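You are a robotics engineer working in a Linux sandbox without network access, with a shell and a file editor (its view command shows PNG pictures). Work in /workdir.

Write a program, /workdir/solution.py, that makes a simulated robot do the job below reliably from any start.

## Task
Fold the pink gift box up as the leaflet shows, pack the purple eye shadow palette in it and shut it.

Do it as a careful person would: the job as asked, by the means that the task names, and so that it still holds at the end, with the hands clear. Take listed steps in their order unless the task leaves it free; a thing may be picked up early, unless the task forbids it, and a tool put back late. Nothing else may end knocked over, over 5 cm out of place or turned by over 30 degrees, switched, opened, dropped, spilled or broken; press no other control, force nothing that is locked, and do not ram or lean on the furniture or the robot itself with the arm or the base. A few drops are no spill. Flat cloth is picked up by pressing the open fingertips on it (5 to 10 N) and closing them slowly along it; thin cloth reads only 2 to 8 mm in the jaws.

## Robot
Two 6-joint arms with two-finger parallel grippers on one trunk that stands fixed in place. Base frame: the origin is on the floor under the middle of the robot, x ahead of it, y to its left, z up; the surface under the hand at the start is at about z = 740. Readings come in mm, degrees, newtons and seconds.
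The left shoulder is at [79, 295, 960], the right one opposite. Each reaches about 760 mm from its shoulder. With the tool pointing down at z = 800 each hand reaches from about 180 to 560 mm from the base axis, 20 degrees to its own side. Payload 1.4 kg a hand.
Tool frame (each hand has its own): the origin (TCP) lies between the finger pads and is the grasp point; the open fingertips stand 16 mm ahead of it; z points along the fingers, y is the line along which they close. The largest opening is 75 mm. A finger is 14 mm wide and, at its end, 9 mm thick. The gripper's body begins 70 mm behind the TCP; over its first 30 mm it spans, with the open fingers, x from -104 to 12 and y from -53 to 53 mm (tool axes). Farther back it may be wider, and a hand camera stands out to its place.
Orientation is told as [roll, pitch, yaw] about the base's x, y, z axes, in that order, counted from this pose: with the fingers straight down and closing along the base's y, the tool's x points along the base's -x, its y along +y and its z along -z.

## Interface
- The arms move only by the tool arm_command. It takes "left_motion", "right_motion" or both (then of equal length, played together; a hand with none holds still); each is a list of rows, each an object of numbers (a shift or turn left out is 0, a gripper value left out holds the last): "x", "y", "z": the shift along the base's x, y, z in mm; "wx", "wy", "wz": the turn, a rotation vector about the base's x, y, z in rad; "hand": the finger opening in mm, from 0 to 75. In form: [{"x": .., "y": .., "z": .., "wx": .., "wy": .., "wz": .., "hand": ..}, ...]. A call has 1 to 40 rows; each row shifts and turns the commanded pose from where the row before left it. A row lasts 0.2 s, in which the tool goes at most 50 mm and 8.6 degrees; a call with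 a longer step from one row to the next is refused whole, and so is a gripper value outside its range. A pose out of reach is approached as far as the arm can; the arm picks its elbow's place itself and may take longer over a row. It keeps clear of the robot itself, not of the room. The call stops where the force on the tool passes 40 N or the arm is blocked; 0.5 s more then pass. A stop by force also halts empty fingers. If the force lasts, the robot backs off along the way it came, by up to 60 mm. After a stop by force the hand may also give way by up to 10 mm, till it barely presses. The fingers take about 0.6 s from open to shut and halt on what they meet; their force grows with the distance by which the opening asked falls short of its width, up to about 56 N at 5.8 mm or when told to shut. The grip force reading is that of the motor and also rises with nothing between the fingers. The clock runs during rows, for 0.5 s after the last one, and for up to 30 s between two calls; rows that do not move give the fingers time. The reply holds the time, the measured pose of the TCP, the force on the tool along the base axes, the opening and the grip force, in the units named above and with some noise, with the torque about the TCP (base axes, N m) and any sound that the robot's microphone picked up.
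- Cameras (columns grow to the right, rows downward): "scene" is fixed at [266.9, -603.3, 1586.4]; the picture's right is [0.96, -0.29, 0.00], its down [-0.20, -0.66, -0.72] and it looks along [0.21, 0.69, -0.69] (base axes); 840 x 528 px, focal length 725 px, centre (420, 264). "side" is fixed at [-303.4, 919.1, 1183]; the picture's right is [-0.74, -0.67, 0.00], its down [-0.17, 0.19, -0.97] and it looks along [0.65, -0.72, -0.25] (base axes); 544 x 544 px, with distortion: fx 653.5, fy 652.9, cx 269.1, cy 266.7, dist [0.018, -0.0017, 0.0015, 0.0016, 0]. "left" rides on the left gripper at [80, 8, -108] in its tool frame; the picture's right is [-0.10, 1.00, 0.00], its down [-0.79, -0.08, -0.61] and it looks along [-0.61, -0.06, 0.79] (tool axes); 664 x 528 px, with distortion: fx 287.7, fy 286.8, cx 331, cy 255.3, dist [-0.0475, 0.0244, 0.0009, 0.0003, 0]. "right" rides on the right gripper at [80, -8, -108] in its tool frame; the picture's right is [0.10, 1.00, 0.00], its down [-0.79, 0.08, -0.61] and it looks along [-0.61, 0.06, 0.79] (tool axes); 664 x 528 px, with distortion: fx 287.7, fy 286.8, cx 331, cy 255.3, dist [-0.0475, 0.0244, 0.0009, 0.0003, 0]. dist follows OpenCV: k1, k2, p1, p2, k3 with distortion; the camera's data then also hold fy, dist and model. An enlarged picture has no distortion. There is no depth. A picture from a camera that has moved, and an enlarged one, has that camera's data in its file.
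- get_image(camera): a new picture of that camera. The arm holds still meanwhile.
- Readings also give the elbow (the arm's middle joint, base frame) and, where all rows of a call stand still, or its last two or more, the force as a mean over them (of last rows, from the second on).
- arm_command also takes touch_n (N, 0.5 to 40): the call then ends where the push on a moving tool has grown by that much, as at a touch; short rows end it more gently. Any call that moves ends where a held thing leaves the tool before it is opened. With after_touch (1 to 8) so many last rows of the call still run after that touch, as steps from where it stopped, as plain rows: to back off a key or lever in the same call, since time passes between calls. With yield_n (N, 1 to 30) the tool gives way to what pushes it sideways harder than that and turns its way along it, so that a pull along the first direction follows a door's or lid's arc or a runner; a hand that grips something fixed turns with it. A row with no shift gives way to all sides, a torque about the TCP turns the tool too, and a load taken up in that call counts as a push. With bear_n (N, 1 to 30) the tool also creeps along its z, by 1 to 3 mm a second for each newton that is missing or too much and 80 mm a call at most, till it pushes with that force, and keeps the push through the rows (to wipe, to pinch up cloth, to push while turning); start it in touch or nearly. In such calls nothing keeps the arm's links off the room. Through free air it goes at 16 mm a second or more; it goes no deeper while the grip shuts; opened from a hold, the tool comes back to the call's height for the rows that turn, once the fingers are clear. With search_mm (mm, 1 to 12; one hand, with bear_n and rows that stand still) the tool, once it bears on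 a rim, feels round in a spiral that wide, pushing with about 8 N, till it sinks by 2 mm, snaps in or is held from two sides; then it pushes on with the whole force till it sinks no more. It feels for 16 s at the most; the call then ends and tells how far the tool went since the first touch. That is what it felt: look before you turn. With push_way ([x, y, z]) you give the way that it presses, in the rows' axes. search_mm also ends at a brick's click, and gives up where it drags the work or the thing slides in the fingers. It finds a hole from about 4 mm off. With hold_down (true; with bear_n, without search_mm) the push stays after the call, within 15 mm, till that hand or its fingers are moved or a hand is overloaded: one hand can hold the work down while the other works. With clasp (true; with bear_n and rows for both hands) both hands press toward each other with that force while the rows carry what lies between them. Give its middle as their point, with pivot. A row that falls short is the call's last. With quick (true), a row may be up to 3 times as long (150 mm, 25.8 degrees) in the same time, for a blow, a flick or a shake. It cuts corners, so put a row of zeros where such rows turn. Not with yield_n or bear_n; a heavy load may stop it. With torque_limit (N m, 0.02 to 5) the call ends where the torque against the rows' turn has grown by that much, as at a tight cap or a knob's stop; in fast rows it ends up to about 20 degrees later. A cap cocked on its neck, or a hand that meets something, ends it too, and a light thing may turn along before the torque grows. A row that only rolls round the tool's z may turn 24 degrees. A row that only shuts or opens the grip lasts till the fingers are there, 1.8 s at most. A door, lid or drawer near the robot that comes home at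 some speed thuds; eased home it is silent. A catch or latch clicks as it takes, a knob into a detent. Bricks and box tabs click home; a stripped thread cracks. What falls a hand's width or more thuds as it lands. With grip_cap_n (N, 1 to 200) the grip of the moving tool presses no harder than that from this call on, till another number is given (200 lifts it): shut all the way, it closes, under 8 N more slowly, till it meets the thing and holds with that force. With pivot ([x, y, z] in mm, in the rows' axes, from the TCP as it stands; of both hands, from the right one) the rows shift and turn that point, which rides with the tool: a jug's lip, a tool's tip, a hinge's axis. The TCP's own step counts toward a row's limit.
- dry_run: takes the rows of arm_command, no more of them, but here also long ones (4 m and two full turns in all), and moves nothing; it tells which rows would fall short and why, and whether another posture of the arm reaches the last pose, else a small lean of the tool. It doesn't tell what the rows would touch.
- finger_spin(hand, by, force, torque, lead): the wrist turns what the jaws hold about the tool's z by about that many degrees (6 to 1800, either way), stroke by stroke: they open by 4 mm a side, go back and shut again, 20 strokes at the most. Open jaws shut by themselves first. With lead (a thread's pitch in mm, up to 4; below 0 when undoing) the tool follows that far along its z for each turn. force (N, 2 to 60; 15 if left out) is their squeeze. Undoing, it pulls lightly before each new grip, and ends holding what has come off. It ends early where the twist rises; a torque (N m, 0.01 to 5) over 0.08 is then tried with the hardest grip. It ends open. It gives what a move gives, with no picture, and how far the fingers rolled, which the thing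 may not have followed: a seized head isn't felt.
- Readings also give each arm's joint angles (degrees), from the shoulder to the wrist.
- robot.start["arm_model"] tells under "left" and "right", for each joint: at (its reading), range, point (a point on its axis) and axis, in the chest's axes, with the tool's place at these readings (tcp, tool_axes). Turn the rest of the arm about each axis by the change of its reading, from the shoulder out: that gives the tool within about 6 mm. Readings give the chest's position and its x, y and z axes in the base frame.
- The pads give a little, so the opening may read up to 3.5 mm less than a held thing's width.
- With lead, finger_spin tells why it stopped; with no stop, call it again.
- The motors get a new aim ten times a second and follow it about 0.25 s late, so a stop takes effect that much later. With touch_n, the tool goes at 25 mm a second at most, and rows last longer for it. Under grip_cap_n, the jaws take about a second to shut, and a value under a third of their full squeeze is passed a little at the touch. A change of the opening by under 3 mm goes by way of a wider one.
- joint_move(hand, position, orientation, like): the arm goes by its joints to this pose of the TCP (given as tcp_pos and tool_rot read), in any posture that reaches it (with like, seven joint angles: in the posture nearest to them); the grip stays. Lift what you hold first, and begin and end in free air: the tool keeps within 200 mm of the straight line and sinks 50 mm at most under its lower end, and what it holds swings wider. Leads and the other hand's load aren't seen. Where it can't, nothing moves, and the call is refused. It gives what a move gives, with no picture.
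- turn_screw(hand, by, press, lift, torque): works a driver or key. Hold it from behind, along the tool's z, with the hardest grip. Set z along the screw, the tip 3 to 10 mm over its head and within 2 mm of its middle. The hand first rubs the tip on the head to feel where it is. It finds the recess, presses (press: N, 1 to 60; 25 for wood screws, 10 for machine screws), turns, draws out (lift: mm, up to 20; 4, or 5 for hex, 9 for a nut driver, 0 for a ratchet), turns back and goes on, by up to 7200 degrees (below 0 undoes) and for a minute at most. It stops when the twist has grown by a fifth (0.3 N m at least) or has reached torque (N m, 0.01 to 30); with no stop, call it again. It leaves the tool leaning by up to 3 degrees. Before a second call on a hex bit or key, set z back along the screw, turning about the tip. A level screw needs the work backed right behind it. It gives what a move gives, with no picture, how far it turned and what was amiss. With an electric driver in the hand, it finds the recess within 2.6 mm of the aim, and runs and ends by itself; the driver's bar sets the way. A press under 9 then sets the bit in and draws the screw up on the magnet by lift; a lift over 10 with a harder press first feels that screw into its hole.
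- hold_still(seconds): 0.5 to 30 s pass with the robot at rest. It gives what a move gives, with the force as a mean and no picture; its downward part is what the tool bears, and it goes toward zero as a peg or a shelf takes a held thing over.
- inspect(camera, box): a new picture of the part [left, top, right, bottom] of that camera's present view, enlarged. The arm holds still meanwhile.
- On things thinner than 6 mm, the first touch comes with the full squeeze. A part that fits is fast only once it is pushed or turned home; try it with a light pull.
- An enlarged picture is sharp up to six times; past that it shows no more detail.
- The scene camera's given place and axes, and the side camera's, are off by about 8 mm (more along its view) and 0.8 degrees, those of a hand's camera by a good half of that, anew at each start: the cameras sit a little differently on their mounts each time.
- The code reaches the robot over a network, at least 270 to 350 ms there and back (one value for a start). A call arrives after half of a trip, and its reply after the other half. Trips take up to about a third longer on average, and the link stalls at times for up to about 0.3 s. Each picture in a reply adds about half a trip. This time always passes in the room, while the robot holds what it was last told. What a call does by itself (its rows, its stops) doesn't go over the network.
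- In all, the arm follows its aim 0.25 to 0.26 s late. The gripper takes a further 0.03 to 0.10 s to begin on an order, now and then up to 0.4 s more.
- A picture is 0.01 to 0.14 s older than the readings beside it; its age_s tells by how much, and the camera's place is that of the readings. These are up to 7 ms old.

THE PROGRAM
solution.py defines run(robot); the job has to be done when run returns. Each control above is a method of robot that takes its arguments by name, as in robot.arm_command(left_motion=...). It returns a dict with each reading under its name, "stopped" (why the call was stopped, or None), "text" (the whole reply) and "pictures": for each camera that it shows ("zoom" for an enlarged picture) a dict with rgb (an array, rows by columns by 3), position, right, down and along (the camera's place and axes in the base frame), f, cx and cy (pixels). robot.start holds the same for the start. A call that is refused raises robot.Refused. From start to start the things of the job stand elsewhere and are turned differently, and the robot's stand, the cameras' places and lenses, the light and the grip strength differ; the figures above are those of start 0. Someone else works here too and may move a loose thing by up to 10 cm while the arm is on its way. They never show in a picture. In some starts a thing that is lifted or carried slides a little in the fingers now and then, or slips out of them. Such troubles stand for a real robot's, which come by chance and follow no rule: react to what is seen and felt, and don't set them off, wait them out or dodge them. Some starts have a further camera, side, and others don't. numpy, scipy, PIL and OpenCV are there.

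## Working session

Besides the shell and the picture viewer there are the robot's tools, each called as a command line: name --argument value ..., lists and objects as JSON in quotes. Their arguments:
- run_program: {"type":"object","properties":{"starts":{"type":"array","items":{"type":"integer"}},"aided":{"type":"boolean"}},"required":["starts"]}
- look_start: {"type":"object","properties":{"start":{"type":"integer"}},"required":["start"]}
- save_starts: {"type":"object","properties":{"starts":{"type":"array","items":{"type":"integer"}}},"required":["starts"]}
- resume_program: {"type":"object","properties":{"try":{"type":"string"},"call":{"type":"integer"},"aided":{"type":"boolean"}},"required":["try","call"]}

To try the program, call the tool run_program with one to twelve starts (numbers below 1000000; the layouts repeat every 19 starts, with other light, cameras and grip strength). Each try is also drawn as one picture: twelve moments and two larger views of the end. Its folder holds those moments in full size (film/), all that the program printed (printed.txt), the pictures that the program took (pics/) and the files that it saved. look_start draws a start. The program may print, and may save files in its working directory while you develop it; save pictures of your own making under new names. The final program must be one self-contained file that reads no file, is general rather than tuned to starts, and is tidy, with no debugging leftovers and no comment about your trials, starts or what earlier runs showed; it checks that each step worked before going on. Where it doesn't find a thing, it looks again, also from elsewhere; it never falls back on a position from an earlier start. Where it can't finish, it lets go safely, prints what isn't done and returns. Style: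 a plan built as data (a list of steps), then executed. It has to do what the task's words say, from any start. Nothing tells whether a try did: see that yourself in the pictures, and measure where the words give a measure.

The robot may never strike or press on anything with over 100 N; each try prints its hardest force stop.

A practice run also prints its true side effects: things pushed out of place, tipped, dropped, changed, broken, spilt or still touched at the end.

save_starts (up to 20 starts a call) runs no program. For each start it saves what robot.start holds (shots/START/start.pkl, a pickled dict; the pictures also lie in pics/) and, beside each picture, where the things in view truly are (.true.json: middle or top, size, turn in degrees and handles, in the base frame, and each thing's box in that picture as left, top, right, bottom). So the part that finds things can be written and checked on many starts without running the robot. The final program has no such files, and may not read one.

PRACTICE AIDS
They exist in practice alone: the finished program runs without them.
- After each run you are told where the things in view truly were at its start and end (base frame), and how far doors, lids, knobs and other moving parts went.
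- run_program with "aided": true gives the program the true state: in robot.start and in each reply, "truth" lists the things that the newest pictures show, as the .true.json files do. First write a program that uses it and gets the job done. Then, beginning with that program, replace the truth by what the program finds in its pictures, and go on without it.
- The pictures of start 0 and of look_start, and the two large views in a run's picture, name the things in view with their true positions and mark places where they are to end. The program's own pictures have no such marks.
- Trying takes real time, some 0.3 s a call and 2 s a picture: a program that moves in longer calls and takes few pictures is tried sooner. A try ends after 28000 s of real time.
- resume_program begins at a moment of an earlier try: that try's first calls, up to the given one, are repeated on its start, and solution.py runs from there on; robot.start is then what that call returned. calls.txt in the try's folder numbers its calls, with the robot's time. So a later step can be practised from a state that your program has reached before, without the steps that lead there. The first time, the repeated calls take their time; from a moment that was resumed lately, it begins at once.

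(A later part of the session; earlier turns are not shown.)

```bash
cd /workdir; cat lab.py; echo ------; cat dev.py; echo -----; cat solution.py; echo ----; cat /tmp/t4.py; echo ----; cat /tmp/t6.py; echo ---; cat /tmp/t7.py
```

```text
"""my own small physics stand-in for the robot (development only)"""
import numpy as np, mujoco, cv2
from scipy.spatial.transform import Rotation as Rot
from core import *
import vis
LONG={'sideL':'left side','sideR':'right side','fearL':'left front ear','fearR':'right front ear','bearL':'left back ear','bearR':'right back ear','front':'front wall','top':'wall top','inner':'inner wall','back':'back wall','lid':'lid','flap':'lid flap','wingL':'left lid wing','wingR':'right lid wing'}
CREASE={'side':106,'fear':38,'bear':38,'front':153,'top':178,'inner':148,'back':153,'lid':145,'flap':134,'wing':90}
S=lambda *a:' '.join('%.6f'%(x/1000) for x in np.ravel(a))
def build(mu,mut,mup):
    assets=[]
    def mesh(n,pts): assets.append('<mesh name="%s" vertex="%s"/>'%(n,S(pts))); return n
    def panel(n,org):
        par,pt,ax,poly=vis.PANELS[n]; p=np.array(poly,float)
        if n=='base': p=p*[.985,.98]
        if n[:4]=='side': p=p*[1,.99]
        o=vec(pt[0],pt[1],0)*(np.abs(np.array([ax[1],ax[0],0])))
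        a=cv2.contourArea(p.astype(np.float32))
        pts=[(x-o[0],y-o[1],z) for x,y in p for z in(-1.5,1.5)]
        if n[1:4]=='ear': pts=[(x,y,z*.15 if abs(x)<80 else z) for x,y,z in pts]+[(x*1.12,y,z) for x,y,z in pts if abs(x)<80]
        g='<geom name="%s" type="mesh" mesh="%s" mass="%f" class="card"/>'%(n,mesh(n,pts),a*0.55e-6)
        kids=''.join(panel(k,o) for k in vis.PANELS if vis.PANELS[k][0]==n and k[:3]!='tab')
        j='<freejoint name="box"/>' if par is None else '<joint name="%s" axis="%d %d 0" range="-60 180" stiffness="1" frictionloss="%f" damping="%f" armature="2e-5"/>'%(n,*ax,1e-4*min(153,CREASE[n.rstrip('LR')]),3e-5*CREASE[n.rstrip('LR')])
        return '<body name="%s" pos="%s">%s%s%s</body>'%(n,S(o-org),j,g,kids)
    def arm(h):
        s=-1 if h=='left' else 1; fl=np.radians([.2,.6,.55,.6,.3,.25])*[80,80,80,10,10,10]*.6
        J=lambda i,ax,ref=0:'<joint name="%s%d" axis="%s" ref="%f" frictionloss="%f" damping="%f" armature="%f" solimpfriction=".999 .9999 .001" solreffriction=".004 1"/>'%(h,i,ax,ref,fl[i],[5,5,5,1.,1.,.6][i],[.03,.03,.03,.002,.002,.002][i])
        I=lambda m,z:'<inertial pos="0 0 %f" mass="%f" diaginertia=".002 .002 .001"/>'%(z,m)
        def finger(k,n):
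            gs=''.join(f'<geom name="{h}{n}{i}" type="box" size="{S((x1-x0)/2,t/2,(z1-z0)/2)}" pos="{S((x0+x1)/2,k*t/2,-(z0+z1)/2)}" class="hand"/>' for i,(z0,z1,x0,x1,t) in enumerate(((0,9.3,-7,7,8),(9.3,28,-31,7,8.5),(28,47,-50,8,13),(47,66,-72,10,15),(66,86,-104,12,15.5))))
            return f'<body name="{h}{n}" gravcomp="1"><joint name="{h}{n}" type="slide" axis="0 {k} 0" range="-.003 .0378" damping="150" armature=".2"/><inertial pos="0 0 -.04" mass=".07" diaginertia="1e-4 1e-4 1e-4"/>{gs}</body>'
        hand=f'''<body name="{h}hand" pos="{S(44,0,182.3)}" gravcomp="1">{I(.4,-.11)}<geom name="{h}body" type="box" size="{S(58,50,15)}" pos="{S(-46,0,-101)}" class="hand"/><geom name="{h}motor" type="cylinder" size="{S(34,45)}" pos="{S(-44,0,-160)}" class="hand"/><geom name="{h}cam" type="box" size="{S(22,22,20)}" pos="{S(88,-8*s,-138)}" class="hand"/>{finger(1,'A')}{finger(-1,'B')}</body>'''
        b=lambda pos,j,i,inner,g='':'<body pos="%s" gravcomp="1">%s%s%s%s</body>'%(S(*pos),j,i,g,inner)
        cap=lambda L,r,n:f'<geom name="{h}{n}" type="capsule" fromto="0 0 0 0 0 {L/1000}" size="{r/1000}" class="hand"/>'
        return b((60,-300*s,960),J(0,'0 0 1'),I(.3,0),b((20,0,0),J(1,'0 1 0'),I(1.2,.13),b((0,0,264),J(2,'0 1 0',13.76),I(1,.12),b((0,0,252.2),J(3,'0 1 0',-13.76),I(.45,.04),b((0,0,74),J(4,'1 0 0'),I(.4,0),b((0,0,0),J(5,'0 0 1'),I(.1,.02),hand)),cap(74,35,'wrist')),cap(252,32,'fore'))))
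    box=panel('base',vec(0,0,0)); arms=arm('left').replace('class="hand"','class="handL"')+arm('right').replace('class="hand"','class="handR"')
    act=''.join(f'<position joint="{h}{i}" kp="{k}"/>' for h in HANDS for i,k in enumerate([80,80,80,10,10,10]))+''.join(f'<position joint="{h}A" kp="{2*2*9700}" forcerange="-112 112"/>' for h in HANDS)
    eq=''.join(f'<joint joint1="{h}A" joint2="{h}B" solref=".003 1" solimp=".99 .999 .001"/>' for h in HANDS)
    eq+=''.join(f'<joint name="latch{n}" joint1="{n}" polycoef="1.5708 0 0 0 0" active="false" solref=".01 1" solimp=".99 .999 .001"/>' for n in('front','top','inner'))
    return f'''<mujoco><option timestep=".001" cone="elliptic" impratio="10" integrator="implicitfast"/><default><geom solref=".003 1" solimp=".98 .999 .0005"/>
<default class="card"><geom friction="{mup}" contype="1" conaffinity="7"/></default><default class="handL"><geom friction="{mu}" contype="2" conaffinity="5" mass="0"/></default><default class="handR"><geom friction="{mu}" contype="4" conaffinity="3" mass="0"/></default></default>
<asset>{''.join(assets)}</asset><worldbody><geom name="table" type="plane" size="2 2 .1" pos="0 0 .74" priority="1" friction="{mut}" conaffinity="7"/>{box}<body name="pal" pos="0.4 -0.6 .749"><freejoint name="pal"/><geom name="pal" type="box" size=".048 .027 .009" mass=".08" class="card"/></body>{arms}</worldbody><equality>{eq}</equality><actuator>{act}</actuator></mujoco>'''
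class Lab:
    class Refused(Exception): pass
    def __init__(s,box,ang={},k=0.003,My=.002,mu=.7,mut=.45,mup=.65,q0=None):
        s.m=m=mujoco.MjModel.from_xml_string(build(mu,mut,mup)); s.d=d=mujoco.MjData(m); s.names=list(LONG)
        s.ix=np.array([m.joint(n).qposadr[0] for n in s.names]); s.rest=np.array([float(ang.get(n,0)) for n in s.names]); s.peak=np.where(s.rest>18,s.rest/.59,np.where(s.rest>1,s.rest+13,0)); s.jid=[m.joint(n).id for n in s.names]; s.My=np.array([My*CREASE[n.rstrip('LR')] for n in s.names])
        for n in s.names: m.jnt_stiffness[m.joint(n).id]=k*CREASE[n.rstrip('LR')]; d.joint(n).qpos=np.radians(ang.get(n,0))
        s.place('box',box,741.5)
        s.arm={}; s.cmd={}; s.asked={h:75. for h in HANDS}; s.set=dict(s.asked); s.cap={h:200 for h in HANDS}; s.log=[]; s.latched=False; s.frames=[]; s.worst={}
        for i,h in enumerate(HANDS):
            a=Arm.__new__(Arm); a.root=shift(60,300 if h=='left' else -300,960); s.arm[h]=a
            s.cmd[h]=shift(280,330 if h=='left' else -330,930)@DOWN@inv(TIP); q=np.radians(a.solve(s.cmd[h]@TIP))
            for j in range(6): d.joint(h+str(j)).qpos=q[j]
            d.ctrl[6*i:6*i+6]=q; d.joint(h+'A').qpos=d.joint(h+'B').qpos=d.ctrl[12+i]=.0375
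        s.run(.2); d.time=0; s.start=s.reply()
    def place(s,n,p,z): s.d.joint(n).qpos=np.r_[p[0]/1000,p[1]/1000,z/1000,np.cos(np.radians(p[2])/2),0,0,np.sin(np.radians(p[2])/2)]
    def width(s,h): return 1000*float(s.d.joint(h+'A').qpos[0]+s.d.joint(h+'B').qpos[0])
    def q(s,h): return np.degrees([s.d.joint(h+str(j)).qpos[0] for j in range(6)])
    def angles(s): return dict(zip(s.names,np.degrees(s.d.qpos[s.ix])))
    def run(s,t,aims=None):
        d=s.d; n=int(round(t/.01)); c0=d.ctrl[:12].copy()
        for k in range(n):
            if aims is not None: d.ctrl[:12]=c0+(aims-c0)*(k+1)/n
            for i,h in enumerate(HANDS):
                w=s.width(h); tgt=s.asked[h] if s.asked[h]>0 else -4.; v=1.25 if s.cap[h]>60 or tgt>s.set[h] else .22
                s.set[h]=max(s.set[h]+np.clip(tgt-s.set[h],-v,v),w-min(s.cap[h]*.65,56)/9.7); d.ctrl[12+i]=s.set[h]/2000
            a=np.degrees(d.qpos[s.ix]); s.peak=P=np.maximum(s.peak,a); over=np.maximum(P-14,0)
            fast=np.maximum(14,.42*P+8*np.minimum(1,over/25)); slow=np.maximum(13,.41*P)
            s.rest=np.maximum(s.rest,a-fast); s.rest+=np.clip(np.where(a-s.rest>9,P-slow-s.rest,0),0,None)*.01/3*(over>0); s.rest=np.minimum(s.rest,a+fast)
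            s.m.qpos_spring[s.ix]=np.radians(s.rest); s.m.jnt_stiffness[s.jid]=s.My*(.76+.24*np.exp(-over/12))/np.radians(fast)
            if not s.latched and a[6]>80 and abs(a[7]+a[8]-180)<6 and abs(a[7]-90)<12:
                s.latched=True; d.eq_active[2:5]=1; s.log.append('click')
            mujoco.mj_step(s.m,d,10)
    def contacts(s,least=.5):
        out={}; f=np.zeros(6)
        for i,c in enumerate(s.d.contact):
            mujoco.mj_contactForce(s.m,s.d,i,f); k=tuple(sorted((s.m.geom(c.geom1).name,s.m.geom(c.geom2).name))); out[k]=out.get(k,0)+f[0]
        return {'-'.join(k).replace('left','l').replace('right','r'):round(v,1) for k,v in out.items() if v>least and not('table' in k and ('base' in k or 'pal' in k))}
    def pose(s,n):
        b=s.d.body(n); T=shift(*(b.xpos*1000)); T[:3,:3]=b.xmat.reshape(3,3); return T
    def reply(s):
        r=dict(stopped=None,text='\n'.join(s.log),clock=round(s.d.time,1),pictures={}); s.log=[]
        for i,h in enumerate(HANDS):
            q=s.q(h); g=-1 if h=='left' else 1; T=s.arm[h].chain(q)[6]@inv(TIP)
            r[h+'_joint angles']=[g*q[0],q[1],0,q[2],q[3],g*q[4]+90,g*q[5]]; r[h+'_tcp_pos']=list(T[:3,3])
            r[h+'_tool_rot']=list(Rot.from_matrix((T@inv(DOWN))[:3,:3]).as_euler('xyz',degrees=True)); r[h+'_grip_width']=max(0,s.width(h)); r[h+'_grasp_force']=max(0,-s.d.actuator_force[12+i]/2)
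        yaw=lambda T:np.degrees(np.arctan2(T[1,0],T[0,0])); B=s.pose('base'); P=s.pose('pal')
        r['truth']=[dict(name='pink gift box',centre=B[:3,3],yaw=yaw(B),tilt=np.degrees(np.arccos(min(1,B[2,2])))),dict(name='purple eye shadow palette',centre=P[:3,3],yaw=yaw(P))]+[dict(name='pink gift box '+LONG[n],now=round(a,1)) for n,a in s.angles().items()]
        return r
    def arm_command(s,left_motion=None,right_motion=None,grip_cap_n=None,**k):
        mo={'left':left_motion,'right':right_motion}
        for h in HANDS:
            if mo[h] and grip_cap_n: s.cap[h]=grip_cap_n
        for j in range(len(left_motion or right_motion)):
            aims=s.d.ctrl[:12].copy()
            for i,h in enumerate(HANDS):
                if not mo[h]: continue
                row=mo[h][j]; v=vec(*(row.get(c,0) for c in('x','y','z','wx','wy','wz')))
                if np.linalg.norm(v[:3])>50 or np.linalg.norm(v[3:])>np.radians(8.6): raise s.Refused('row too long %s'%row)
                T=twist(np.r_[0,0,0,np.degrees(v[3:])])@s.cmd[h]; T[:3,3]=s.cmd[h][:3,3]+v[:3]; s.cmd[h]=T
                aims[6*i:6*i+6]=np.radians(s.arm[h].solve(T@TIP)); s.asked[h]=row.get('hand',s.asked[h])
            s.run(.2,aims); s.watch()
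        s.run(.4); s.watch(); return s.reply()
    def watch(s):
        for h in HANDS:
            lag=np.linalg.norm((s.arm[h].chain(s.q(h))[6]@inv(TIP))[:3,3]-s.cmd[h][:3,3])
            if lag>108 and not any('lag' in l for l in s.log): s.log.append('%s lag %.0f'%(h,lag))
        for k,v in s.contacts(.05).items():
            if any(w in k for w in('body','motor','cam','wrist','fore')) and k not in s.worst: s.worst[k]=v; s.log.append('HIT %s %s'%(k,v))
        s.frames.append((s.d.time,s.d.qpos.copy(),s.angles(),s.contacts()))
    def hold_still(s,seconds): s.run(min(seconds,4)); return s.reply()
    def get_image(s,camera): return s.reply()
    def trace(s,names,t0=0,t1=1e9,every=1):
        for t,_,a,c in [f for f in s.frames if t0<=f[0]<=t1][::every]: print('%5.1f'%t,' '.join('%s=%.0f'%(n,a[n]) for n in names),' '.join('%s:%s'%kv for kv in c.items()))
    def picture(s,times,view,half=(110,70),scale=2,cols=4,out='/tmp/m.png',low=12,skip=()):
        """view: frame whose x is right and z up; parallel rays along its +y"""
        d=mujoco.MjData(s.m); ims=[]
        for t in times:
            f=min(s.frames,key=lambda f:abs(f[0]-t)); d.qpos[:]=f[1]; mujoco.mj_kinematics(s.m,d); polys=[]
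            for g in range(s.m.ngeom):
                n=s.m.geom(g).name; ty=s.m.geom_type[g]; sz=s.m.geom_size[g]
                if ty==0 or any(k in n for k in skip): continue
                if ty==7: i=s.m.geom_dataid[g]; P=s.m.mesh_vert[s.m.mesh_vertadr[i]:][:s.m.mesh_vertnum[i]]
                elif ty==6: P=np.array([(x,y,z) for x in(-1,1) for y in(-1,1) for z in(-1,1)])*sz
                else: P=np.array([(sz[0]*np.cos(a),sz[0]*np.sin(a),z*sz[1]) for a in np.arange(8)*np.pi/4 for z in(-1,1)])
                P=apply(inv(view),(P@d.geom_xmat[g].reshape(3,3).T+d.geom_xpos[g])*1000); polys.append((n,P))
            im=np.full((2*half[1]*scale,2*half[0]*scale,3),255,np.uint8)
            px=lambda P:np.round(np.c_[P[:,0]+half[0],2*half[1]-low-P[:,2]]*scale).astype(np.int32)
            for n,P in sorted(polys,key=lambda p:-p[1][:,1].mean()):
                col=(200,0,0) if n[:4]=='left' else (0,130,0) if n[:5]=='right' else (0,0,230) if n[-1] not in 'LR' else (200,120,230)
                cv2.polylines(im,[cv2.convexHull(px(P))],True,col,1,cv2.LINE_AA)
            cv2.putText(im,'%.1f'%f[0],(3,14),0,.45,(0,0,0),1); im[:,-1]=0; im[-1]=0; ims.append(im)
        while len(ims)%cols: ims.append(ims[0]*0+255)
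        cv2.imwrite(out,np.vstack([np.hstack(ims[i:i+cols]) for i in range(0,len(ims),cols)]))
def lab(box,ang={},err=0,seed=0,**k):
    import dev
    sim=Lab(box,ang,**k); robot=dev.Spy(sim); body=Body(robot); rs=np.random.RandomState(seed)
    for a in body.arms.values():
        a.cal=np.zeros(24); a.cal[12:15]=rs.randn(3)*err; a.cal[3:6]=rs.randn(3)*err*.1; a.resync(); a.lost=False; a.opening=75
    return sim,robot,body
------
from see import *
from skills import *
np.set_printoptions(suppress=True,precision=1,linewidth=170)
SHORT={'pink gift box':'box','purple eye shadow palette':'pal','left side':'sideL','right side':'sideR','left front ear':'fearL','right front ear':'fearR','left back ear':'bearL','right back ear':'bearR','front wall':'front','wall top':'top','inner wall':'inner','back wall':'back','lid':'lid','lid flap':'flap','left lid wing':'wingL','right lid wing':'wingR'}
class Spy:
    """wraps the robot and keeps the newest truth"""
    def __init__(s,robot): s._r=robot; s.start=robot.start; s.Refused=robot.Refused; s.T={}; s.clock=0; s.calls=0; s.states={}; s.log={}; s.things=None; s.note(robot.start)
    def note(s,r):
        s.clock=r.get('clock',s.clock)
        for t in r.get('truth',[]):
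            n=SHORT.get(t['name']) or SHORT.get(t['name'].replace('pink gift box ',''))
            if n: s.T[n]=dict(t,at=s.clock)
    def __getattr__(s,n):
        def f(**k):
            s.snap(); r=getattr(s._r,n)(**k); s.note(r); s.calls+=1; s.log[s.calls]=(n,{a:b for a,b in r.items() if a not in('pictures','truth')}); return r
        return f
    def snap(s):
        if s.things:
            body,eyes=s.things
            s.states[s.calls]=pickle.dumps(({h:body.arms[h].__dict__ for h in HANDS},{k:v for k,v in eyes.__dict__.items() if k not in('body','robot')},s.T))
    def box(s): b=s.T['box']; return vec(*b['centre'][:2],b['yaw'])
    def ang(s,*ns): return ' '.join('%s=%s%s'%(n,s.T[n]['now'] if n in s.T else None,'' if n in s.T and s.T[n]['at']==s.clock else '?') for n in ns)
PARK={'left':shift(270,330,930)@DOWN,'right':shift(270,-330,930)@DOWN}
def quick_cal(body,eyes,n=8):
    rs=np.random.RandomState(1); c=apply(flat(eyes.box),[0,30,0])
    body.move(**{h:[Way(PARK[h],speed=180)] for h in HANDS})
    for h in HANDS:
        arm=body.arms[h]; P=[]
        while len(P)<n:
            T=shift(*np.clip(c[:2]+rs.uniform(-70,70,2),[280,-100],[450,250]),rs.uniform(780,850))@rx(rs.uniform(-30,30))@ry(rs.uniform(-25,10))@rz(rs.uniform(-110,110))@DOWN
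            cam=(T@arm.mount)[:3,3]
            if arm.margin(T)>10 and cam[2]>840 and cam[0]>230: P.append(T)
        P.sort(key=lambda T:arm.solve(T)[5])
        for T in P:
            body.move(**{h:[Way(T,speed=180,opening=75)]}); eyes.survey(h)
        body.move(**{h:[Way(PARK[h],speed=180)]})
    print('cal',eyes.calibrate().max().round(1),len(eyes.shots),eyes.box)
def save(name,body,eyes,extra=None):
    pickle.dump(({h:body.arms[h].__dict__ for h in HANDS},{k:v for k,v in eyes.__dict__.items() if k not in('body','robot')},extra),open(name+'.pkl','wb'))
    print('SAVED',name,'after call',body.robot.calls)
def load(path,body,eyes):
    a,e,extra=pickle.load(open(path,'rb'))
    for h in HANDS: body.arms[h].__dict__.update(a[h])
    for arm in body.arms.values(): arm.push=np.r_[arm.push,0,0,0][:6]; arm.lost=False
    eyes.__dict__.update(e); return extra

sind=lambda a:np.sin(np.radians(a)); cosd=lambda a:np.cos(np.radians(a))
def session(f):
    def run(robot):
        robot=Spy(robot); body=Body(robot); eyes=Eyes(body)
        if robot.start['clock']>0:
            name,call=open('/workdir/resume.txt').read().split(); robot.calls=int(call)
            if name.startswith('008'): load('/workdir/runs/008_start7/cal.pkl',body,eyes)
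            else:
                robot.states={k:v for k,v in pickle.load(open('/workdir/runs/%s/states.pkl'%name,'rb')).items() if k<=robot.calls}
                a,e,T=pickle.loads(robot.states[robot.calls]); eyes.__dict__.update(e); robot.T={**T,**robot.T}
                for h in HANDS: body.arms[h].__dict__.update(a[h])
        robot.things=body,eyes
        try: f(robot,body,eyes)
        except Trouble as e: print('TROUBLE',e)
        finally: robot.snap(); pickle.dump(robot.states,open('states.pkl','wb')); pickle.dump(robot.log,open('log.pkl','wb'))
    return run
-----
import sys; sys.path.insert(0,'/workdir')
from dev import *
@session
def run(robot,body,eyes):
  tr=Truth(robot,eyes.off,-3.5); w=Worker(body,tr)
  park=lambda h:w.travel(h,PARK[h]); see=lambda:robot.get_image(camera='scene')
  see(); A=lambda:[max(0,robot.T[n]['now']) for n in('front','top','inner')]
  for _ in range(3):
    w.prise('left','inner',max(0,tr.angle('inner')),span0=73,tmax=27,first=48,top=52,speed=30); park('left'); see()
    if tr.angle('inner')>11: break
  w.shovel('right',tr.angle('inner'),to=62,hold=3); robot.get_image(camera='right'); print('SHOVELLED',robot.calls)
  w.nip('right',A()[0],A()[1]+A()[2],step=True); robot.get_image(camera='right'); print('NIPPED',robot.calls)
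  if A()[1]>35: w.roll('right',A(),step=True)
  park('right'); park('left'); see(); print(robot.calls,robot.box(),robot.ang('front','top','inner','sideL','sideR','fearL','fearR'))
----
import sys; sys.path.insert(0,'/workdir')
from lab import *; from dev import *; from skills import *
ST={'sideR':84,'sideL':84,'fearL':75,'fearR':75,'bearL':76,'bearR':76,'top':0,'inner':30.3,'front':29}
k=eval(sys.argv[1]); ST.update(k.pop('st',{}))
sim,robot,body=lab((366,96,-16),ST,err=0); w=Worker(body,Truth(robot)); H=w.hinge("front"); w.verbose=k.pop("v",1)
w.roll('right',[max(0,robot.T[n]['now']) for n in('front','top','inner')],**k)
t=[f[0] for f in sim.frames if any('rB' in k or 'rA' in k for k in f[3])]
sim.picture(list(np.linspace(t[0],t[-1],12)),H,half=(80,55),scale=2,low=8,skip=('motor','cam','wrist','fore','side','left'))
----
import sys; sys.path.insert(0,'/workdir')
from lab import *; from dev import *; from skills import *
from multiprocessing import Pool
import io,contextlib
def one(k):
    ST={'sideR':82,'sideL':82,'fearL':78,'fearR':78,'bearL':76,'bearR':76,'top':52,'inner':10,'front':52}
    k=dict(k); dx,dz=k.pop('d',(0,0)); ST['sideL']=ST['sideR']=k.pop('s',82); ST.update(k.pop('st',{}))
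    sim,robot,body=lab((366,98,-13),ST,mu=k.pop('mu',.65)); w=Worker(body,Truth(robot)); H=w.hinge('front'); w.verbose=0; w.hinge=lambda n:H@shift(dx,0,dz); w.latched=lambda:False
    o=io.StringIO()
    try:
        with contextlib.redirect_stdout(o): w.roll('right',[52,52,10],**k)
    except Trouble as e: return e,
    return np.round(w.peak),o.getvalue().strip()
K=eval(sys.argv[1])
with Pool(2) as p:
    for k,r in zip(K,p.map(one,K)): print(k,*r)
---
import sys; sys.path.insert(0,'/workdir')
from lab import *; from dev import *; from skills import *
ST={'sideR':84,'sideL':84,'fearL':76,'fearR':76,'bearL':76,'bearR':76,'top':2,'inner':12,'front':0}
k=eval(sys.argv[1]); ST.update(k.pop('st',{}))
sim,robot,body=lab(k.pop('box',(360,98,-9)),ST,err=0); w=Worker(body,Truth(robot)); H=w.hinge('front'); A=lambda:[max(0,robot.T[n]['now']) for n in('front','top','inner')]
w.shovel('right',w.eyes.angle('inner'),to=k.pop('up',70),hold=3); t0=sim.d.time
w.nip('right',A()[0],A()[1]+A()[2],step=True,**k)
w.verbose=0; w.roll('right',A(),wall=85); print(w.peak)
t=[f[0] for f in sim.frames if f[0]>t0 and any('rB' in k or 'rA' in k for k in f[3])]
sim.picture(t[::len(t)//16+1],H,half=(80,50),scale=2,low=8,skip=('motor','cam','wrist','fore','side','left'))
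```

```bash
cd /workdir; cat vis.py; echo -----; cat see.py; echo ----; cat feas.py; echo; cat /tmp/w.py; ls runs; ls start0 start0/pics
```

```text
import numpy as np, cv2
from scipy.optimize import least_squares
from xlib import *
ZB,ZT=0.7,2.3
def rv(w):
    return cv2.Rodrigues(np.asarray(w,float))[0]
def sym(*pts): return list(pts)+[(-x,y) for x,y in pts[::-1]]
def _panels():
    P={'base':(None,(0,0),(1,0),sym((76.5,-56.6),(76.5,56.6))),
       'front':('base',(0,-56.6),(-1,0),sym((77.8,-99.7),(77.8,-60.5),(76.5,-56.6))),
       'top':('front',(0,-99.7),(-1,0),sym((74,-106.3),(74,-99.7))),
       'inner':('top',(0,-106.3),(-1,0),sym((70.7,-146.9),(74,-106.3))),
       'back':('base',(0,56.6),(1,0),sym((76.5,56.6),(76.5,99.4))),
       'lid':('back',(0,99.4),(1,0),sym((72.3,99.4),(72.3,202.5))),
       'flap':('lid',(0,202.5),(1,0),sym((67,202.5),(55.2,236.7)))}
    for s,n in((1,'R'),(-1,'L')):
        m=lambda pts:[(s*x,y) for x,y in pts][::s]
        P['side'+n]=('base',(s*76.5,0),(0,-s),m([(76.5,-53.2),(119.5,-53.2),(119.5,53.2),(76.5,53.2)]))
        P['fear'+n]=('side'+n,(0,-53.2),(-1,0),m([(79.7,-108.8),(107.7,-108.8),(118,-89),(118,-53.2),(79.7,-53.2)]))
        P['bear'+n]=('side'+n,(0,53.2),(1,0),m([(79.7,53.2),(118,53.2),(118,83),(107.3,103.2),(79.7,103.2)]))
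        P['wing'+n]=('lid',(s*72,0),(0,-s),m([(72,105.5),(78,106.5),(86.3,112.3),(97,125),(107,143.7),(107,181.8),(72,195)]))
        P['tab'+n]=('inner',(0,0),(1,0),m([(26,-149.9),(58,-149.9),(59.5,-146.9),(24.5,-146.9)]))
    return P
PANELS=_panels(); NAMES=list(PANELS)
SLOTS=[[(s*24,-52),(s*60.3,-52),(s*60.3,-47.8),(s*24,-47.8)][::s] for s in(1,-1)]
def frames(ang):
    """4x4 pose of each panel in the box's frame"""
    F={}
    for n,(par,pt,ax,_) in PANELS.items():
        T=np.eye(4); a=ang.get(n,0.)
        if a:
            R=rv(np.radians(a)*A(ax[0],ax[1],0)); o=A(pt[0],pt[1],1.5); T[:3,:3]=R; T[:3,3]=o-R@o
        F[n]=T if par is None else F[par]@T
    return np.array([F[n] for n in NAMES])
def _planes(poly):
    p=np.array(poly,float); d=np.roll(p,-1,0)-p; n=np.c_[d[:,1],-d[:,0]]/np.linalg.norm(d,axis=1)[:,None]
    return np.vstack([np.c_[n,0*n[:,0]],[0,0,1],[0,0,-1]]),np.r_[(n*p).sum(1),ZT,-ZB]
PLANES=[_planes(PANELS[n][3]) for n in NAMES]
def cast(F,o,d):
    """first panel hit by rays o+t*d (box frame): distance, panel, face"""
    best=np.full(len(d),np.inf); who=np.full(len(d),-1); face=who.copy()
    for i,(N,c) in enumerate(PLANES):
        R,t=F[i,:3,:3],F[i,:3,3]; ol=(o-t)@R; den=d@(R@N.T); num=c-N@ol
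        den=np.where(np.abs(den)<1e-9,1e-9,den); tt=num/den
        ent=np.where(den<0,tt,-np.inf); tin=ent.max(1); tout=np.where(den>0,tt,np.inf).min(1)
        hit=(tin<tout)&(tin>0)&(tin<best)
        if i==0:
            q=ol+(d@R)*np.where(hit,tin,0)[:,None]; q2=ol+(d@R)*np.where(hit,tout,0)[:,None]
            ins=lambda q:(np.abs(np.abs(q[:,0])-42.15)<18.15)&(np.abs(q[:,1]+49.9)<2.1)
            hit&=~(ins(q)&ins(q2))
        best[hit]=tin[hit]; who[hit]=i; face[hit]=ent.argmax(1)[hit]
    return best,who,face
def _samples(step=5):
    out=[]
    for i,n in enumerate(NAMES):
        for poly in [PANELS[n][3]]+(SLOTS if i==0 else []):
            p=np.array(poly,float)
            for a,b in zip(p,np.roll(p,-1,0)):
                L=np.linalg.norm(b-a); k=max(1,int(round(L/step)))
                for u in (np.arange(k)+.5)/k:
                    for z in(ZB,ZT): out.append((i,*(a+u*(b-a)),z,*((b-a)/L),0))
    out=np.array(out); return out[:,0].astype(int),out[:,1:4],out[:,4:]
SP,SX,SD=_samples()
class View:
    def __init__(s,pic):
        s.f=A(pic['f'],pic.get('fy',pic['f'])); s.c=A(pic['cx'],pic['cy']); im=pic['rgb']
        if 'dist' in pic:
            K=np.array([[s.f[0],0,s.c[0]],[0,s.f[1],s.c[1]],[0,0,1]]); im=cv2.undistort(im,K,np.array(pic['dist'],float))
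        s.rgb=im; s.R=np.array([pic['right'],pic['down'],pic['along']],float).T; s.p=A(*pic['position'])
        u,_,vt=np.linalg.svd(s.R); s.R=u@vt
        b=cv2.GaussianBlur(im.astype(np.float32),(0,0),0.7); L=np.log(b+6); s.L=L
        s.g=L[...,0]+L[...,2]-2*L[...,1]; s.rb=L[...,0]-L[...,2]; s.v=b.max(2)
        S=np.clip((s.g-0.14)/0.2,-1,1); dark=np.clip((s.v-45)/25,0,1)
        s.S=np.where(S>0,S*np.clip((s.rb-0.02)/0.08,0,1)*np.maximum(dark,np.clip((s.g-0.25)/0.1,0,1)),S*np.clip((s.v-60)/25,0,1)).astype(np.float32)
    def proj(s,Pc): return s.c+s.f*Pc[...,:2]/Pc[...,2:]
    def rays(s,uv):
        d=np.c_[(uv-s.c)/s.f,np.ones(len(uv))]; return d/np.linalg.norm(d,axis=1)[:,None]
def samp(M,uv): return cv2.remap(M,uv[...,0].astype(np.float32),uv[...,1].astype(np.float32),cv2.INTER_LINEAR,borderValue=0)
def to_cam(F,R,p,idx,X): return (np.einsum('nij,nj->ni',F[idx,:3,:3],X)+F[idx,:3,3]-p)@R
def outline(v,F,R,p):
    """sample points on the outline of the box as seen by a camera at (R,p) in the box frame"""
    Pc=to_cam(F,R,p,SP,SX); k=np.where(Pc[:,2]>15)[0]; uv=v.proj(Pc[k]); h,w=v.S.shape
    ok=(uv[:,0]>4)&(uv[:,1]>4)&(uv[:,0]<w-5)&(uv[:,1]<h-5); k,uv=k[ok],uv[ok]
    t=v.proj(to_cam(F,R,p,SP[k],SX[k]+SD[k]*0.1))-uv; t/=np.linalg.norm(t,axis=1)[:,None]+1e-9; n=np.c_[t[:,1],-t[:,0]]
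    hit=lambda e:cast(F,p,v.rays(uv+e*n)@R.T)[1]>=0
    a,b=hit(0.15),hit(-0.15); n[a]*=-1; ok=(a!=b)&~hit(3)&hit(-3)
    return k[ok],uv[ok],n[ok]
def match(v,uv,n,reach):
    e=np.arange(-reach-3,reach+3.1,0.5); prof=samp(v.S,uv[:,None]+e[None,:,None]*n[:,None])
    cs=np.c_[np.zeros(len(uv)),np.cumsum(prof,1)]; j=np.arange(6,len(e)-6)
    ins=(cs[:,j]-cs[:,j-6])/6; out=(cs[:,j+7]-cs[:,j+1])/6
    sc=np.where((ins>0.35)&(out<-0.35),ins-out-0.3*np.abs(e[j])/reach,-9); b=sc.argmax(1); ok=sc.max(1)>0
    r=np.arange(len(uv)); w=prof[r[:,None],j[b][:,None]+np.arange(-5,6)]; hi=w[:,:3].max(1,keepdims=True); lo=w[:,-3:].min(1,keepdims=True)
    off=e[j[b]]-2.75+0.5*np.clip((w-lo)/(hi-lo+1e-6),0,1).sum(1)
    return ok,off
def fit(views,model,x0,sig,reaches=(30,15,8,4,3),mean=None):
    """model(x) -> (panel frames, [(R,p) of each view in the box frame])"""
    x=np.array(x0,float); mean=x.copy() if mean is None else mean; sig=np.array(sig,float)
    for reach in reaches:
        F,cams=model(x); C=[]; tot=0
        for v,(R,p) in zip(views,cams):
            k,uv,n=outline(v,F,R,p); tot+=len(k)
            if len(k): ok,off=match(v,uv,n,reach); C.append((k[ok],n[ok],((uv*n).sum(1)+off)[ok]))
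            else: C.append((k,n,np.zeros(0)))
        def res(x):
            F,cams=model(x)
            return np.concatenate([(v.proj(to_cam(F,R,p,SP[k],SX[k]))*n).sum(1)-t for v,(R,p),(k,n,t) in zip(views,cams,C)])
        for it in range(4):
            r=res(x); J=np.array([(res(x+np.eye(len(x))[i]*sig[i]*1e-3)-r)*1e3 for i in range(len(x))]).T
            c=max(0.8,reach/(2+2*it)); w=1/(1+(r/c)**2)/max(1.5,c)**2
            H=J.T@(J*w[:,None])+np.eye(len(x)); x=x-sig*np.linalg.solve(H,J.T@(w*r)+(x-mean)/sig)
    r=res(x)
    return x,dict(n=len(r),tot=tot,rms=float(np.sqrt(np.mean(np.minimum(r*r,4)))) if len(r) else 9,sd=sig*np.sqrt(np.diag(np.linalg.inv(H))),cov=np.linalg.inv(H)*np.outer(sig,sig),C=C,r=r)
def draw(v,F,R,p,scale=1):
    im=cv2.resize(np.ascontiguousarray(v.rgb[...,::-1]),None,fx=scale,fy=scale,interpolation=cv2.INTER_CUBIC)
    Pc=to_cam(F,R,p,SP,SX); k=Pc[:,2]>15; Pc=Pc[k]; d=np.linalg.norm(Pc,axis=1); t,_,_=cast(F,p,(Pc/d[:,None])@R.T)
    for u in v.proj(Pc[t>d-1.0]):
        if np.abs(u).max()<3000: cv2.circle(im,tuple(np.round((u+.5)*scale-.5).astype(int)),1,(0,255,0),-1)
    return im
-----
from core import *
import vis
from vis import View, frames, fit, draw


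def flat(p):
    return shift(p[0], p[1], TABLE) @ rz(p[2])


class Eyes:
    def __init__(self, body):
        self.body, self.robot = body, body.robot
        self.shots = []
        self.box = None

    def view(self, camera):
        return View(self.robot.get_image(camera=camera)["pictures"][camera])

    def survey(self, hand, loose=1.0):
        """Measure the hand camera's pose over the flat blank and keep it for the calibration."""
        arm, v, F = self.body.arms[hand], self.view(hand), frames({})
        guess = inv(flat(self.box)) @ arm.pose() @ arm.camera()
        model = lambda x: (F, [((guess @ twist(x))[:3, :3], (guess @ twist(x))[:3, 3])])
        x, info = fit([v], model, np.zeros(6), vec(15, 15, 15, 4, 4, 4), (40, 30, 15, 8, 4, 3) if loose else (15, 8, 4, 3))
        good = info["n"] > 60 and info["rms"] < 0.7
        if good:
            W = np.linalg.inv(np.linalg.cholesky(info["cov"] + np.diag(vec(.5, .5, .5, .15, .15, .15) ** 2)))
            self.shots.append((hand, arm.q.copy(), arm.levers(arm.q)[1], guess @ twist(x), W))
        return good, x, info

    def calibrate(self):
        from scipy.optimize import least_squares
        arms, box0 = self.body.arms, self.box.copy()
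        def split(x):
            return {h: CAL_MEAN + CAL_SPREAD * x[24 * i:24 * i + 24] for i, h in enumerate(HANDS)}, box0 + x[48:] * vec(20, 20, 5)
        def misses(x):
            cal, box = split(x)
            B = inv(flat(box))
            return [W @ untwist(inv(seen) @ B @ arms[h].true_pose(q, w, cal[h]) @ arms[h].camera(cal[h])) for h, q, w, seen, W in self.shots]
        x0 = np.r_[np.concatenate([(arms[h].cal - CAL_MEAN) / CAL_SPREAD for h in HANDS]), 0, 0, 0]
        r = least_squares(lambda x: np.concatenate(misses(x) + [x]), x0, max_nfev=6)
        cal, self.box = split(r.x)
        for h in HANDS:
            arm = arms[h]
            q = arm.plan(arm.goal, arm.push)[0]
            arm.cal = cal[h]
            arm.goal = arm.true_pose(q, arm.levers(q)[1])
        return np.array([np.linalg.norm(m) for m in misses(r.x)])
----
import sys; sys.path.insert(0,'/workdir')
from lab import *; from dev import *; from skills import *
sim,robot,body=lab((370,100,-28)); w=Worker(body,Truth(robot)); arms=body.arms
def Hn(B,name):
    (x,y),turn,*_=FLAPS[name]; return B@shift(x,y,1.5)@rz(turn)
def m_fold(h,B,name,to=143):
    H=Hn(B,name); D=FLAPS[name][2]; a=arms[h]; P=np.r_[0,0,-22,0,0,0]; Z=np.zeros(6)
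    f=lambda G:min([a.margin(T@G,p) for T,p in((H@shift(D-30,0,1)@ry(3),P),(H@shift(D-30,0,70),Z),(H@shift(D-76,0,1)@ry(-45)@shift(30),P))])
    b=lambda G:min([a.margin(H@ry(90-p)@shift(z=r)@G) for p,r in((65,62),(to,18))])
    return min(max(f(rz(g)@DOWN) for g in(90,-90)),max(b(rz(g)@DOWN) for g in(90,-90)) if to else 99)
def m_ear(h,B,name):
    pose=w.ear_poses(B,name,85); return max(min(arms[h].margin(pose(p,g,z)) for p,z in((8,65),(8,19),(60,19),(130,19))) for g in(0,180))
def m_v(h,B):
    H=B@shift(0,-56.6,1.5)@rz(-90)
    return max(min(arms[h].margin(H@ry(t)@shift(-14,0,r)@rz(g)@DOWN,np.r_[0,0,-p,0,0,0]) for t,r,p in((48,75,0),(45,25,8),(0,15,20),(0,70,0))) for g in(90,-90))
def table(poses):
    for p in poses:
        B=flat(p); o=[]
        for h in HANDS:
            o.append(h[0].upper()+': '+' '.join('%s%3.0f'%(n,max(-9,min(m,99))) for n,m in [(n,m_fold(h,B,n)) for n in('sideL','sideR','inner','wingL','wingR','flap')]+[(n,m_ear(h,B,n)) for n in(('bearL','bearR') if h=='left' else('fearL','fearR'))]+[('V',m_v(h,B))] if m>-5))
        print(p,' | '.join(o))
if __name__=='__main__':
    table([(x,y,a) for a in(-30,-15,0,15,30,45) for x,y in((340,30),(340,90),(390,30),(390,100))])

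import sys; sys.path.insert(0,'/workdir')
from dev import *
run,hand=sys.argv[1:3]; S=pickle.load(open('runs/%s/states.pkl'%run,'rb')); L=pickle.load(open('runs/%s/log.pkl'%run,'rb'))
for c in range(int(sys.argv[3]),int(sys.argv[4])+1):
    a,e,T=pickle.loads(S[c]); arm=Arm.__new__(Arm); arm.__dict__.update(a[hand]); b=T['box']
    H=flat(vec(*b['centre'][:2],b['yaw'])+e['off'])@shift(0,-56.6,1.5-3.5)@rz(-90); P=inv(H)@arm.pose(); W=arm.wrench(); R=H[:3,:3].T; F,M=R@W[:3],R@W[3:]*1000
    f=T['front']['now']; C=43.1*vec(cosd(f),0,sind(f)); p=P[:3,3]; my=lambda o:-(M+np.cross(p-o,F))[1]
    d=f+T['top']['now']+T['inner']['now']
    print(c,'tip',p.round(1),'dir %.0f card %.0f'%(np.degrees(np.arctan2(-P[2,2],-P[0,2])),d),'beyond %.1f side %.1f'%((C-p)@vec(cosd(d),0,sind(d)),(C-p)@vec(-sind(d),0,cosd(d))),'F',F.round(1),'Mfront %.0f Mtop %.0f'%(my(0*C),my(C)),[T[n]['now'] for n in('front','top','inner')],'z',b['centre'][2],L[c][1][hand+'_ft_force'] if c in L else '')
002_start0
003_start1
004_start9
005_start7
006_start7
007_start14
007_start5
008_start7
009_start7
010_start7
011_start7
012_start7
013_start7
014_start7
015_start7
016_start7
017_start7
018_start7
019_start7
020_start7
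021_start7
022_start7
023_start7
024_start7
025_start7
026_start7
027_start7
028_start7
029_start7
030_start7
031_start7
032_start7
033_start7
034_start7
035_start7
start0:
pics

start0/pics:
000_left.json
000_left.png
000_right.json
000_right.png
000_scene.json
000_scene.png
000_side.json
000_side.png
```

```bash
cd /workdir; ls pics runs/035_start7 runs/035_start7/film runs/035_start7/pics; ls runs/00[2-6]*/pics | head -80; cat runs/035_start7/printed.txt | tail -40
```

```text
pics:

runs/035_start7:
calls.txt
film
film.png
log.pkl
pics
printed.txt
solution.py
states.pkl

runs/035_start7/film:
00_471s.png
01_472s.png
02_472s.png
03_472s.png
04_494s.png
05_522s.png
06_553s.png
07_583s.png
08_615s.png
09_615s.png
10_618s.png
11_619s.png

runs/035_start7/pics:
201_scene.json
201_scene.png
202_scene.json
202_scene.png
210_scene.json
210_scene.png
222_right.json
222_right.png
239_right.json
239_right.png
274_scene.json
274_scene.png
runs/002_start0/pics:
000_left.json
000_left.png
000_right.json
000_right.png
000_scene.json
000_scene.png
000_side.json
000_side.png
001_zoom.json
001_zoom.png
002_zoom.json
002_zoom.png
003_zoom.json
003_zoom.png
004_zoom.json
004_zoom.png
005_zoom.json
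005_zoom.png
006_zoom.json
006_zoom.png
007_zoom.json
007_zoom.png
008_zoom.json
008_zoom.png

runs/003_start1/pics:
000_left.json
000_left.png
000_right.json
000_right.png
000_scene.json
000_scene.png
000_side.json
000_side.png
056_zoom.json
056_zoom.png
057_zoom.json
057_zoom.png
059_zoom.json
059_zoom.png
061_zoom.json
061_zoom.png
063_zoom.json
063_zoom.png
064_zoom.json
064_zoom.png
067_zoom.json
067_zoom.png
068_zoom.json
068_zoom.png
071_zoom.json
071_zoom.png
072_zoom.json
072_zoom.png
074_left.json
074_left.png

runs/004_start9/pics:
000_left.json
000_left.png
000_right.json
000_right.png
000_scene.json
000_scene.png
000_side.json
000_side.png
025_right.json
025_right.png
035_right.json
035_right.png
036_zoom.json
036_zoom.png
043_right.json
043_right.png
080_right.json
080_right.png
081_scene.json
081_scene.png

163 roll [12.  1. 18.] tilt 27 F [ -4.   1. -15.] w 53.3 g 9 inner=30.0 top=15.4 front=-0.1 [360.  88. -13.]
165 free [18. -1. 56.] tilt -0 F [ 0. -0. -0.] w 74.5 g 0 inner=9.2 top=2.8 front=-0.0 [366.  97. -14.]
174 up [-15.   3. 109.] tilt -55 F [-1.  0.  1.] w 53.6 g 0 inner=16.8 fL=86.8 fR=86.3 top=7.7 front=78.6 [367.  97. -14.]
177 free [85. -2. 64.] tilt -50 F [ 4. -0.  3.] w 53.6 g 0 inner=11.9 fL=76.8 fR=73.2 top=3.7 front=42.6 [366.  97. -14.]
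SHOVELLED 178
185 pinch [29. -8. 32.] tilt -32 F [1. 0. 1.] w 2.5 g 52 inner=5.8 fL=76.8 fR=73.8 top=7.7 front=44.8 [367.  98. -14.]
186 press [41. -8.  9.] tilt -24 F [ 6. -1. -8.] w 2.5 g 51 inner=7.7 fL=76.8 fR=73.2 top=50.8 front=8.3 [366.  97. -15.]
187 bent [41. -8.  3.] tilt -13 F [  6.  -0. -13.] w 2.5 g 51 inner=8.1 fL=76.8 fR=73.2 top=69.4 front=0.2 [365.  97. -15.]
188 bent [42. -8.  3.] tilt -4 F [  6.  -0. -16.] w 2.3 g 51 inner=8.4 fL=76.8 fR=73.2 top=78.1 front=-0.1 [365.  97. -15.]
189 bent [42. -9.  3.] tilt 5 F [  5.   0. -18.] w 2.3 g 51 inner=10.0 fL=76.8 fR=73.2 top=85.7 front=-0.0 [365.  97. -15.]
190 bent [42. -9.  5.] tilt 14 F [  4.   0. -15.] w 2.2 g 51 inner=10.1 fL=76.8 fR=78.2 top=91.3 front=3.2 [365.  97. -15.]
193 free [24. -9. 85.] tilt 6 F [-0.  0.  1.] w 40.3 g 0 inner=8.3 fL=76.8 fR=73.1 top=52.4 front=22.0 [365.  96. -15.]
NIPPED 194
199 curl [14. -1. 37.] tilt -49 F [-7. -0. -2.] w 64.3 g 1 inner=11.3 fL=76.7 fR=73.1 sL=79.8 sR=69.8 top=50.1 front=19.1 
200 curl [-17.  -1.  74.] tilt -55 F [-3.  1.  1.] w 64.2 g 1 inner=11.1 fL=86.1 fR=88.8 sL=77.2 sR=70.3 top=50.1 front=77.8 
201 curl [-48.  10. 115.] tilt -63 F [-0. -0.  0.] w 64.1 g 0 inner=11.9 fL=78.6 fR=75.3 sL=77.9 sR=73.0 top=53.1 front=39.8 
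202 curl [-56.  10. 116.] tilt -63 F [ 0. -0. -0.] w 64.1 g 0 inner=11.9 fL=76.8 fR=73.2 sL=77.9 sR=73.0 top=52.6 front=38.3 
203 curl [-59.   8. 101.] tilt -60 F [ 1. -0.  1.] w 64.1 g 0 inner=11.9 fL=76.8 fR=73.2 sL=77.9 sR=73.0 top=52.6 front=38.3 
205 curl [-31.   5.  77.] tilt -56 F [ 3. -0.  2.] w 64.1 g 0 inner=10.3 fL=76.8 fR=73.1 sL=77.9 sR=73.0 top=45.4 front=19.3 
206 curl [-6.  1. 54.] tilt -52 F [ 1. -0. -0.] w 64.1 g 0 inner=6.6 fL=76.8 fR=64.8 sL=77.9 sR=76.5 top=31.4 front=8.3 
207 curl [45. -0. 88.] tilt -50 F [ 1. -0.  0.] w 64.1 g 0 inner=7.7 fL=76.8 fR=64.8 sL=77.9 sR=76.4 top=41.5 front=23.4 
208 curl [59. -3. 71.] tilt -52 F [2. 0. 2.] w 40.2 g 0 inner=7.7 fL=76.8 fR=64.8 sL=77.9 sR=76.4 top=41.5 front=23.4 
209 curl [49. -3. 41.] tilt -52 F [1. 0. 1.] w 40.2 g 0 inner=7.7 fL=76.8 fR=64.8 sL=77.9 sR=76.4 top=41.5 front=23.4 
211 curl [26. -2. 42.] tilt -52 F [-1. -0. -1.] w 40.2 g 0 inner=7.7 fL=76.8 fR=64.8 sL=77.9 sR=76.4 top=42.8 front=24.1 
212 curl [16. -1. 45.] tilt -52 F [-13.  -0.  -8.] w 40.5 g 2 inner=2.2 fL=76.8 fR=64.8 sL=77.9 sR=76.1 top=74.0 front=32.1 
213 curl [-21.  -0.  72.] tilt -57 F [-3.  1. -2.] w 39.6 g 0 inner=0.6 fL=87.5 fR=89.1 sL=77.0 sR=74.6 top=51.6 front=80.9 
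214 curl [-27.  -0.  72.] tilt -57 F [-3.  1. -1.] w 40.0 g 0 inner=0.6 fL=97.8 fR=99.6 sL=77.6 sR=75.4 top=51.6 front=88.4 
215 curl [-30.  -0.  71.] tilt -54 F [-1.  1. -3.] w 39.6 g 0 inner=0.6 fL=100.1 fR=102.1 sL=78.0 sR=75.7 top=51.6 front=90.1 
216 curl [-33.   0.  68.] tilt -46 F [-1.  1. -6.] w 39.4 g 0 inner=0.5 fL=99.7 fR=101.8 sL=78.4 sR=76.2 top=53.6 front=89.6 
217 curl [-29.   1.  65.] tilt -37 F [ -2.   1. -11.] w 39.3 g 0 inner=0.4 fL=88.9 fR=92.3 sL=79.9 sR=76.9 top=66.1 front=79.5 
218 curl [-23.   2.  59.] tilt -27 F [ -2.   0. -15.] w 35.9 g 0 inner=0.6 fL=84.9 fR=84.6 sL=81.0 sR=78.2 top=77.5 front=69.2 
219 curl [-24.   2.  56.] tilt -19 F [ -0.   0. -16.] w 33.4 g 3 inner=7.1 fL=85.0 fR=86.3 sL=80.9 sR=78.5 top=75.7 front=69.5 
220 curl [ 1.  1. 36.] tilt -5 F [ -2.  -1. -13.] w 33.3 g 2 inner=5.8 fL=77.9 fR=76.3 sL=80.9 sR=78.3 top=100.3 front=31.4 
221 curl [14. -3. 16.] tilt 1 F [-3. -0. -6.] w 27.6 g 0 inner=1.7 fL=76.8 fR=77.7 sL=80.9 sR=78.7 top=56.7 front=34.6 
222 curl [17. -3. 15.] tilt 4 F [ -1.  -0. -13.] w 23.7 g 0 inner=2.0 fL=76.8 fR=73.3 sL=80.9 sR=80.1 top=54.6 front=36.1 
223 curl [16. -4. 19.] tilt 5 F [  0.  -0. -17.] w 16.8 g 20 inner=1.8 fL=76.8 fR=73.8 sL=80.9 sR=78.0 top=63.8 front=40.4 
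224 curl [11. -4. 25.] tilt 3 F [  0.  -0. -20.] w 10.8 g 25 inner=-3.7 fL=78.8 fR=76.3 sL=79.1 sR=75.6 top=55.5 front=51.9 
   NOTE 225 ['stopped in row 6 (right hand): the held thing left the tool; the commanded pose is now the measured one']
   NOTE 226 ['left hand out of reach, approached as far as the arm can: row 3 (row 3: the arm would meet the other arm; short by 11.0 mm and 1.0 degrees)']
227 [372. 118. -15.] front=41.6 top=48.0 inner=-0.3 sideL=77.8 sideR=74.8 fearL=76.8 fearR=73.1
```

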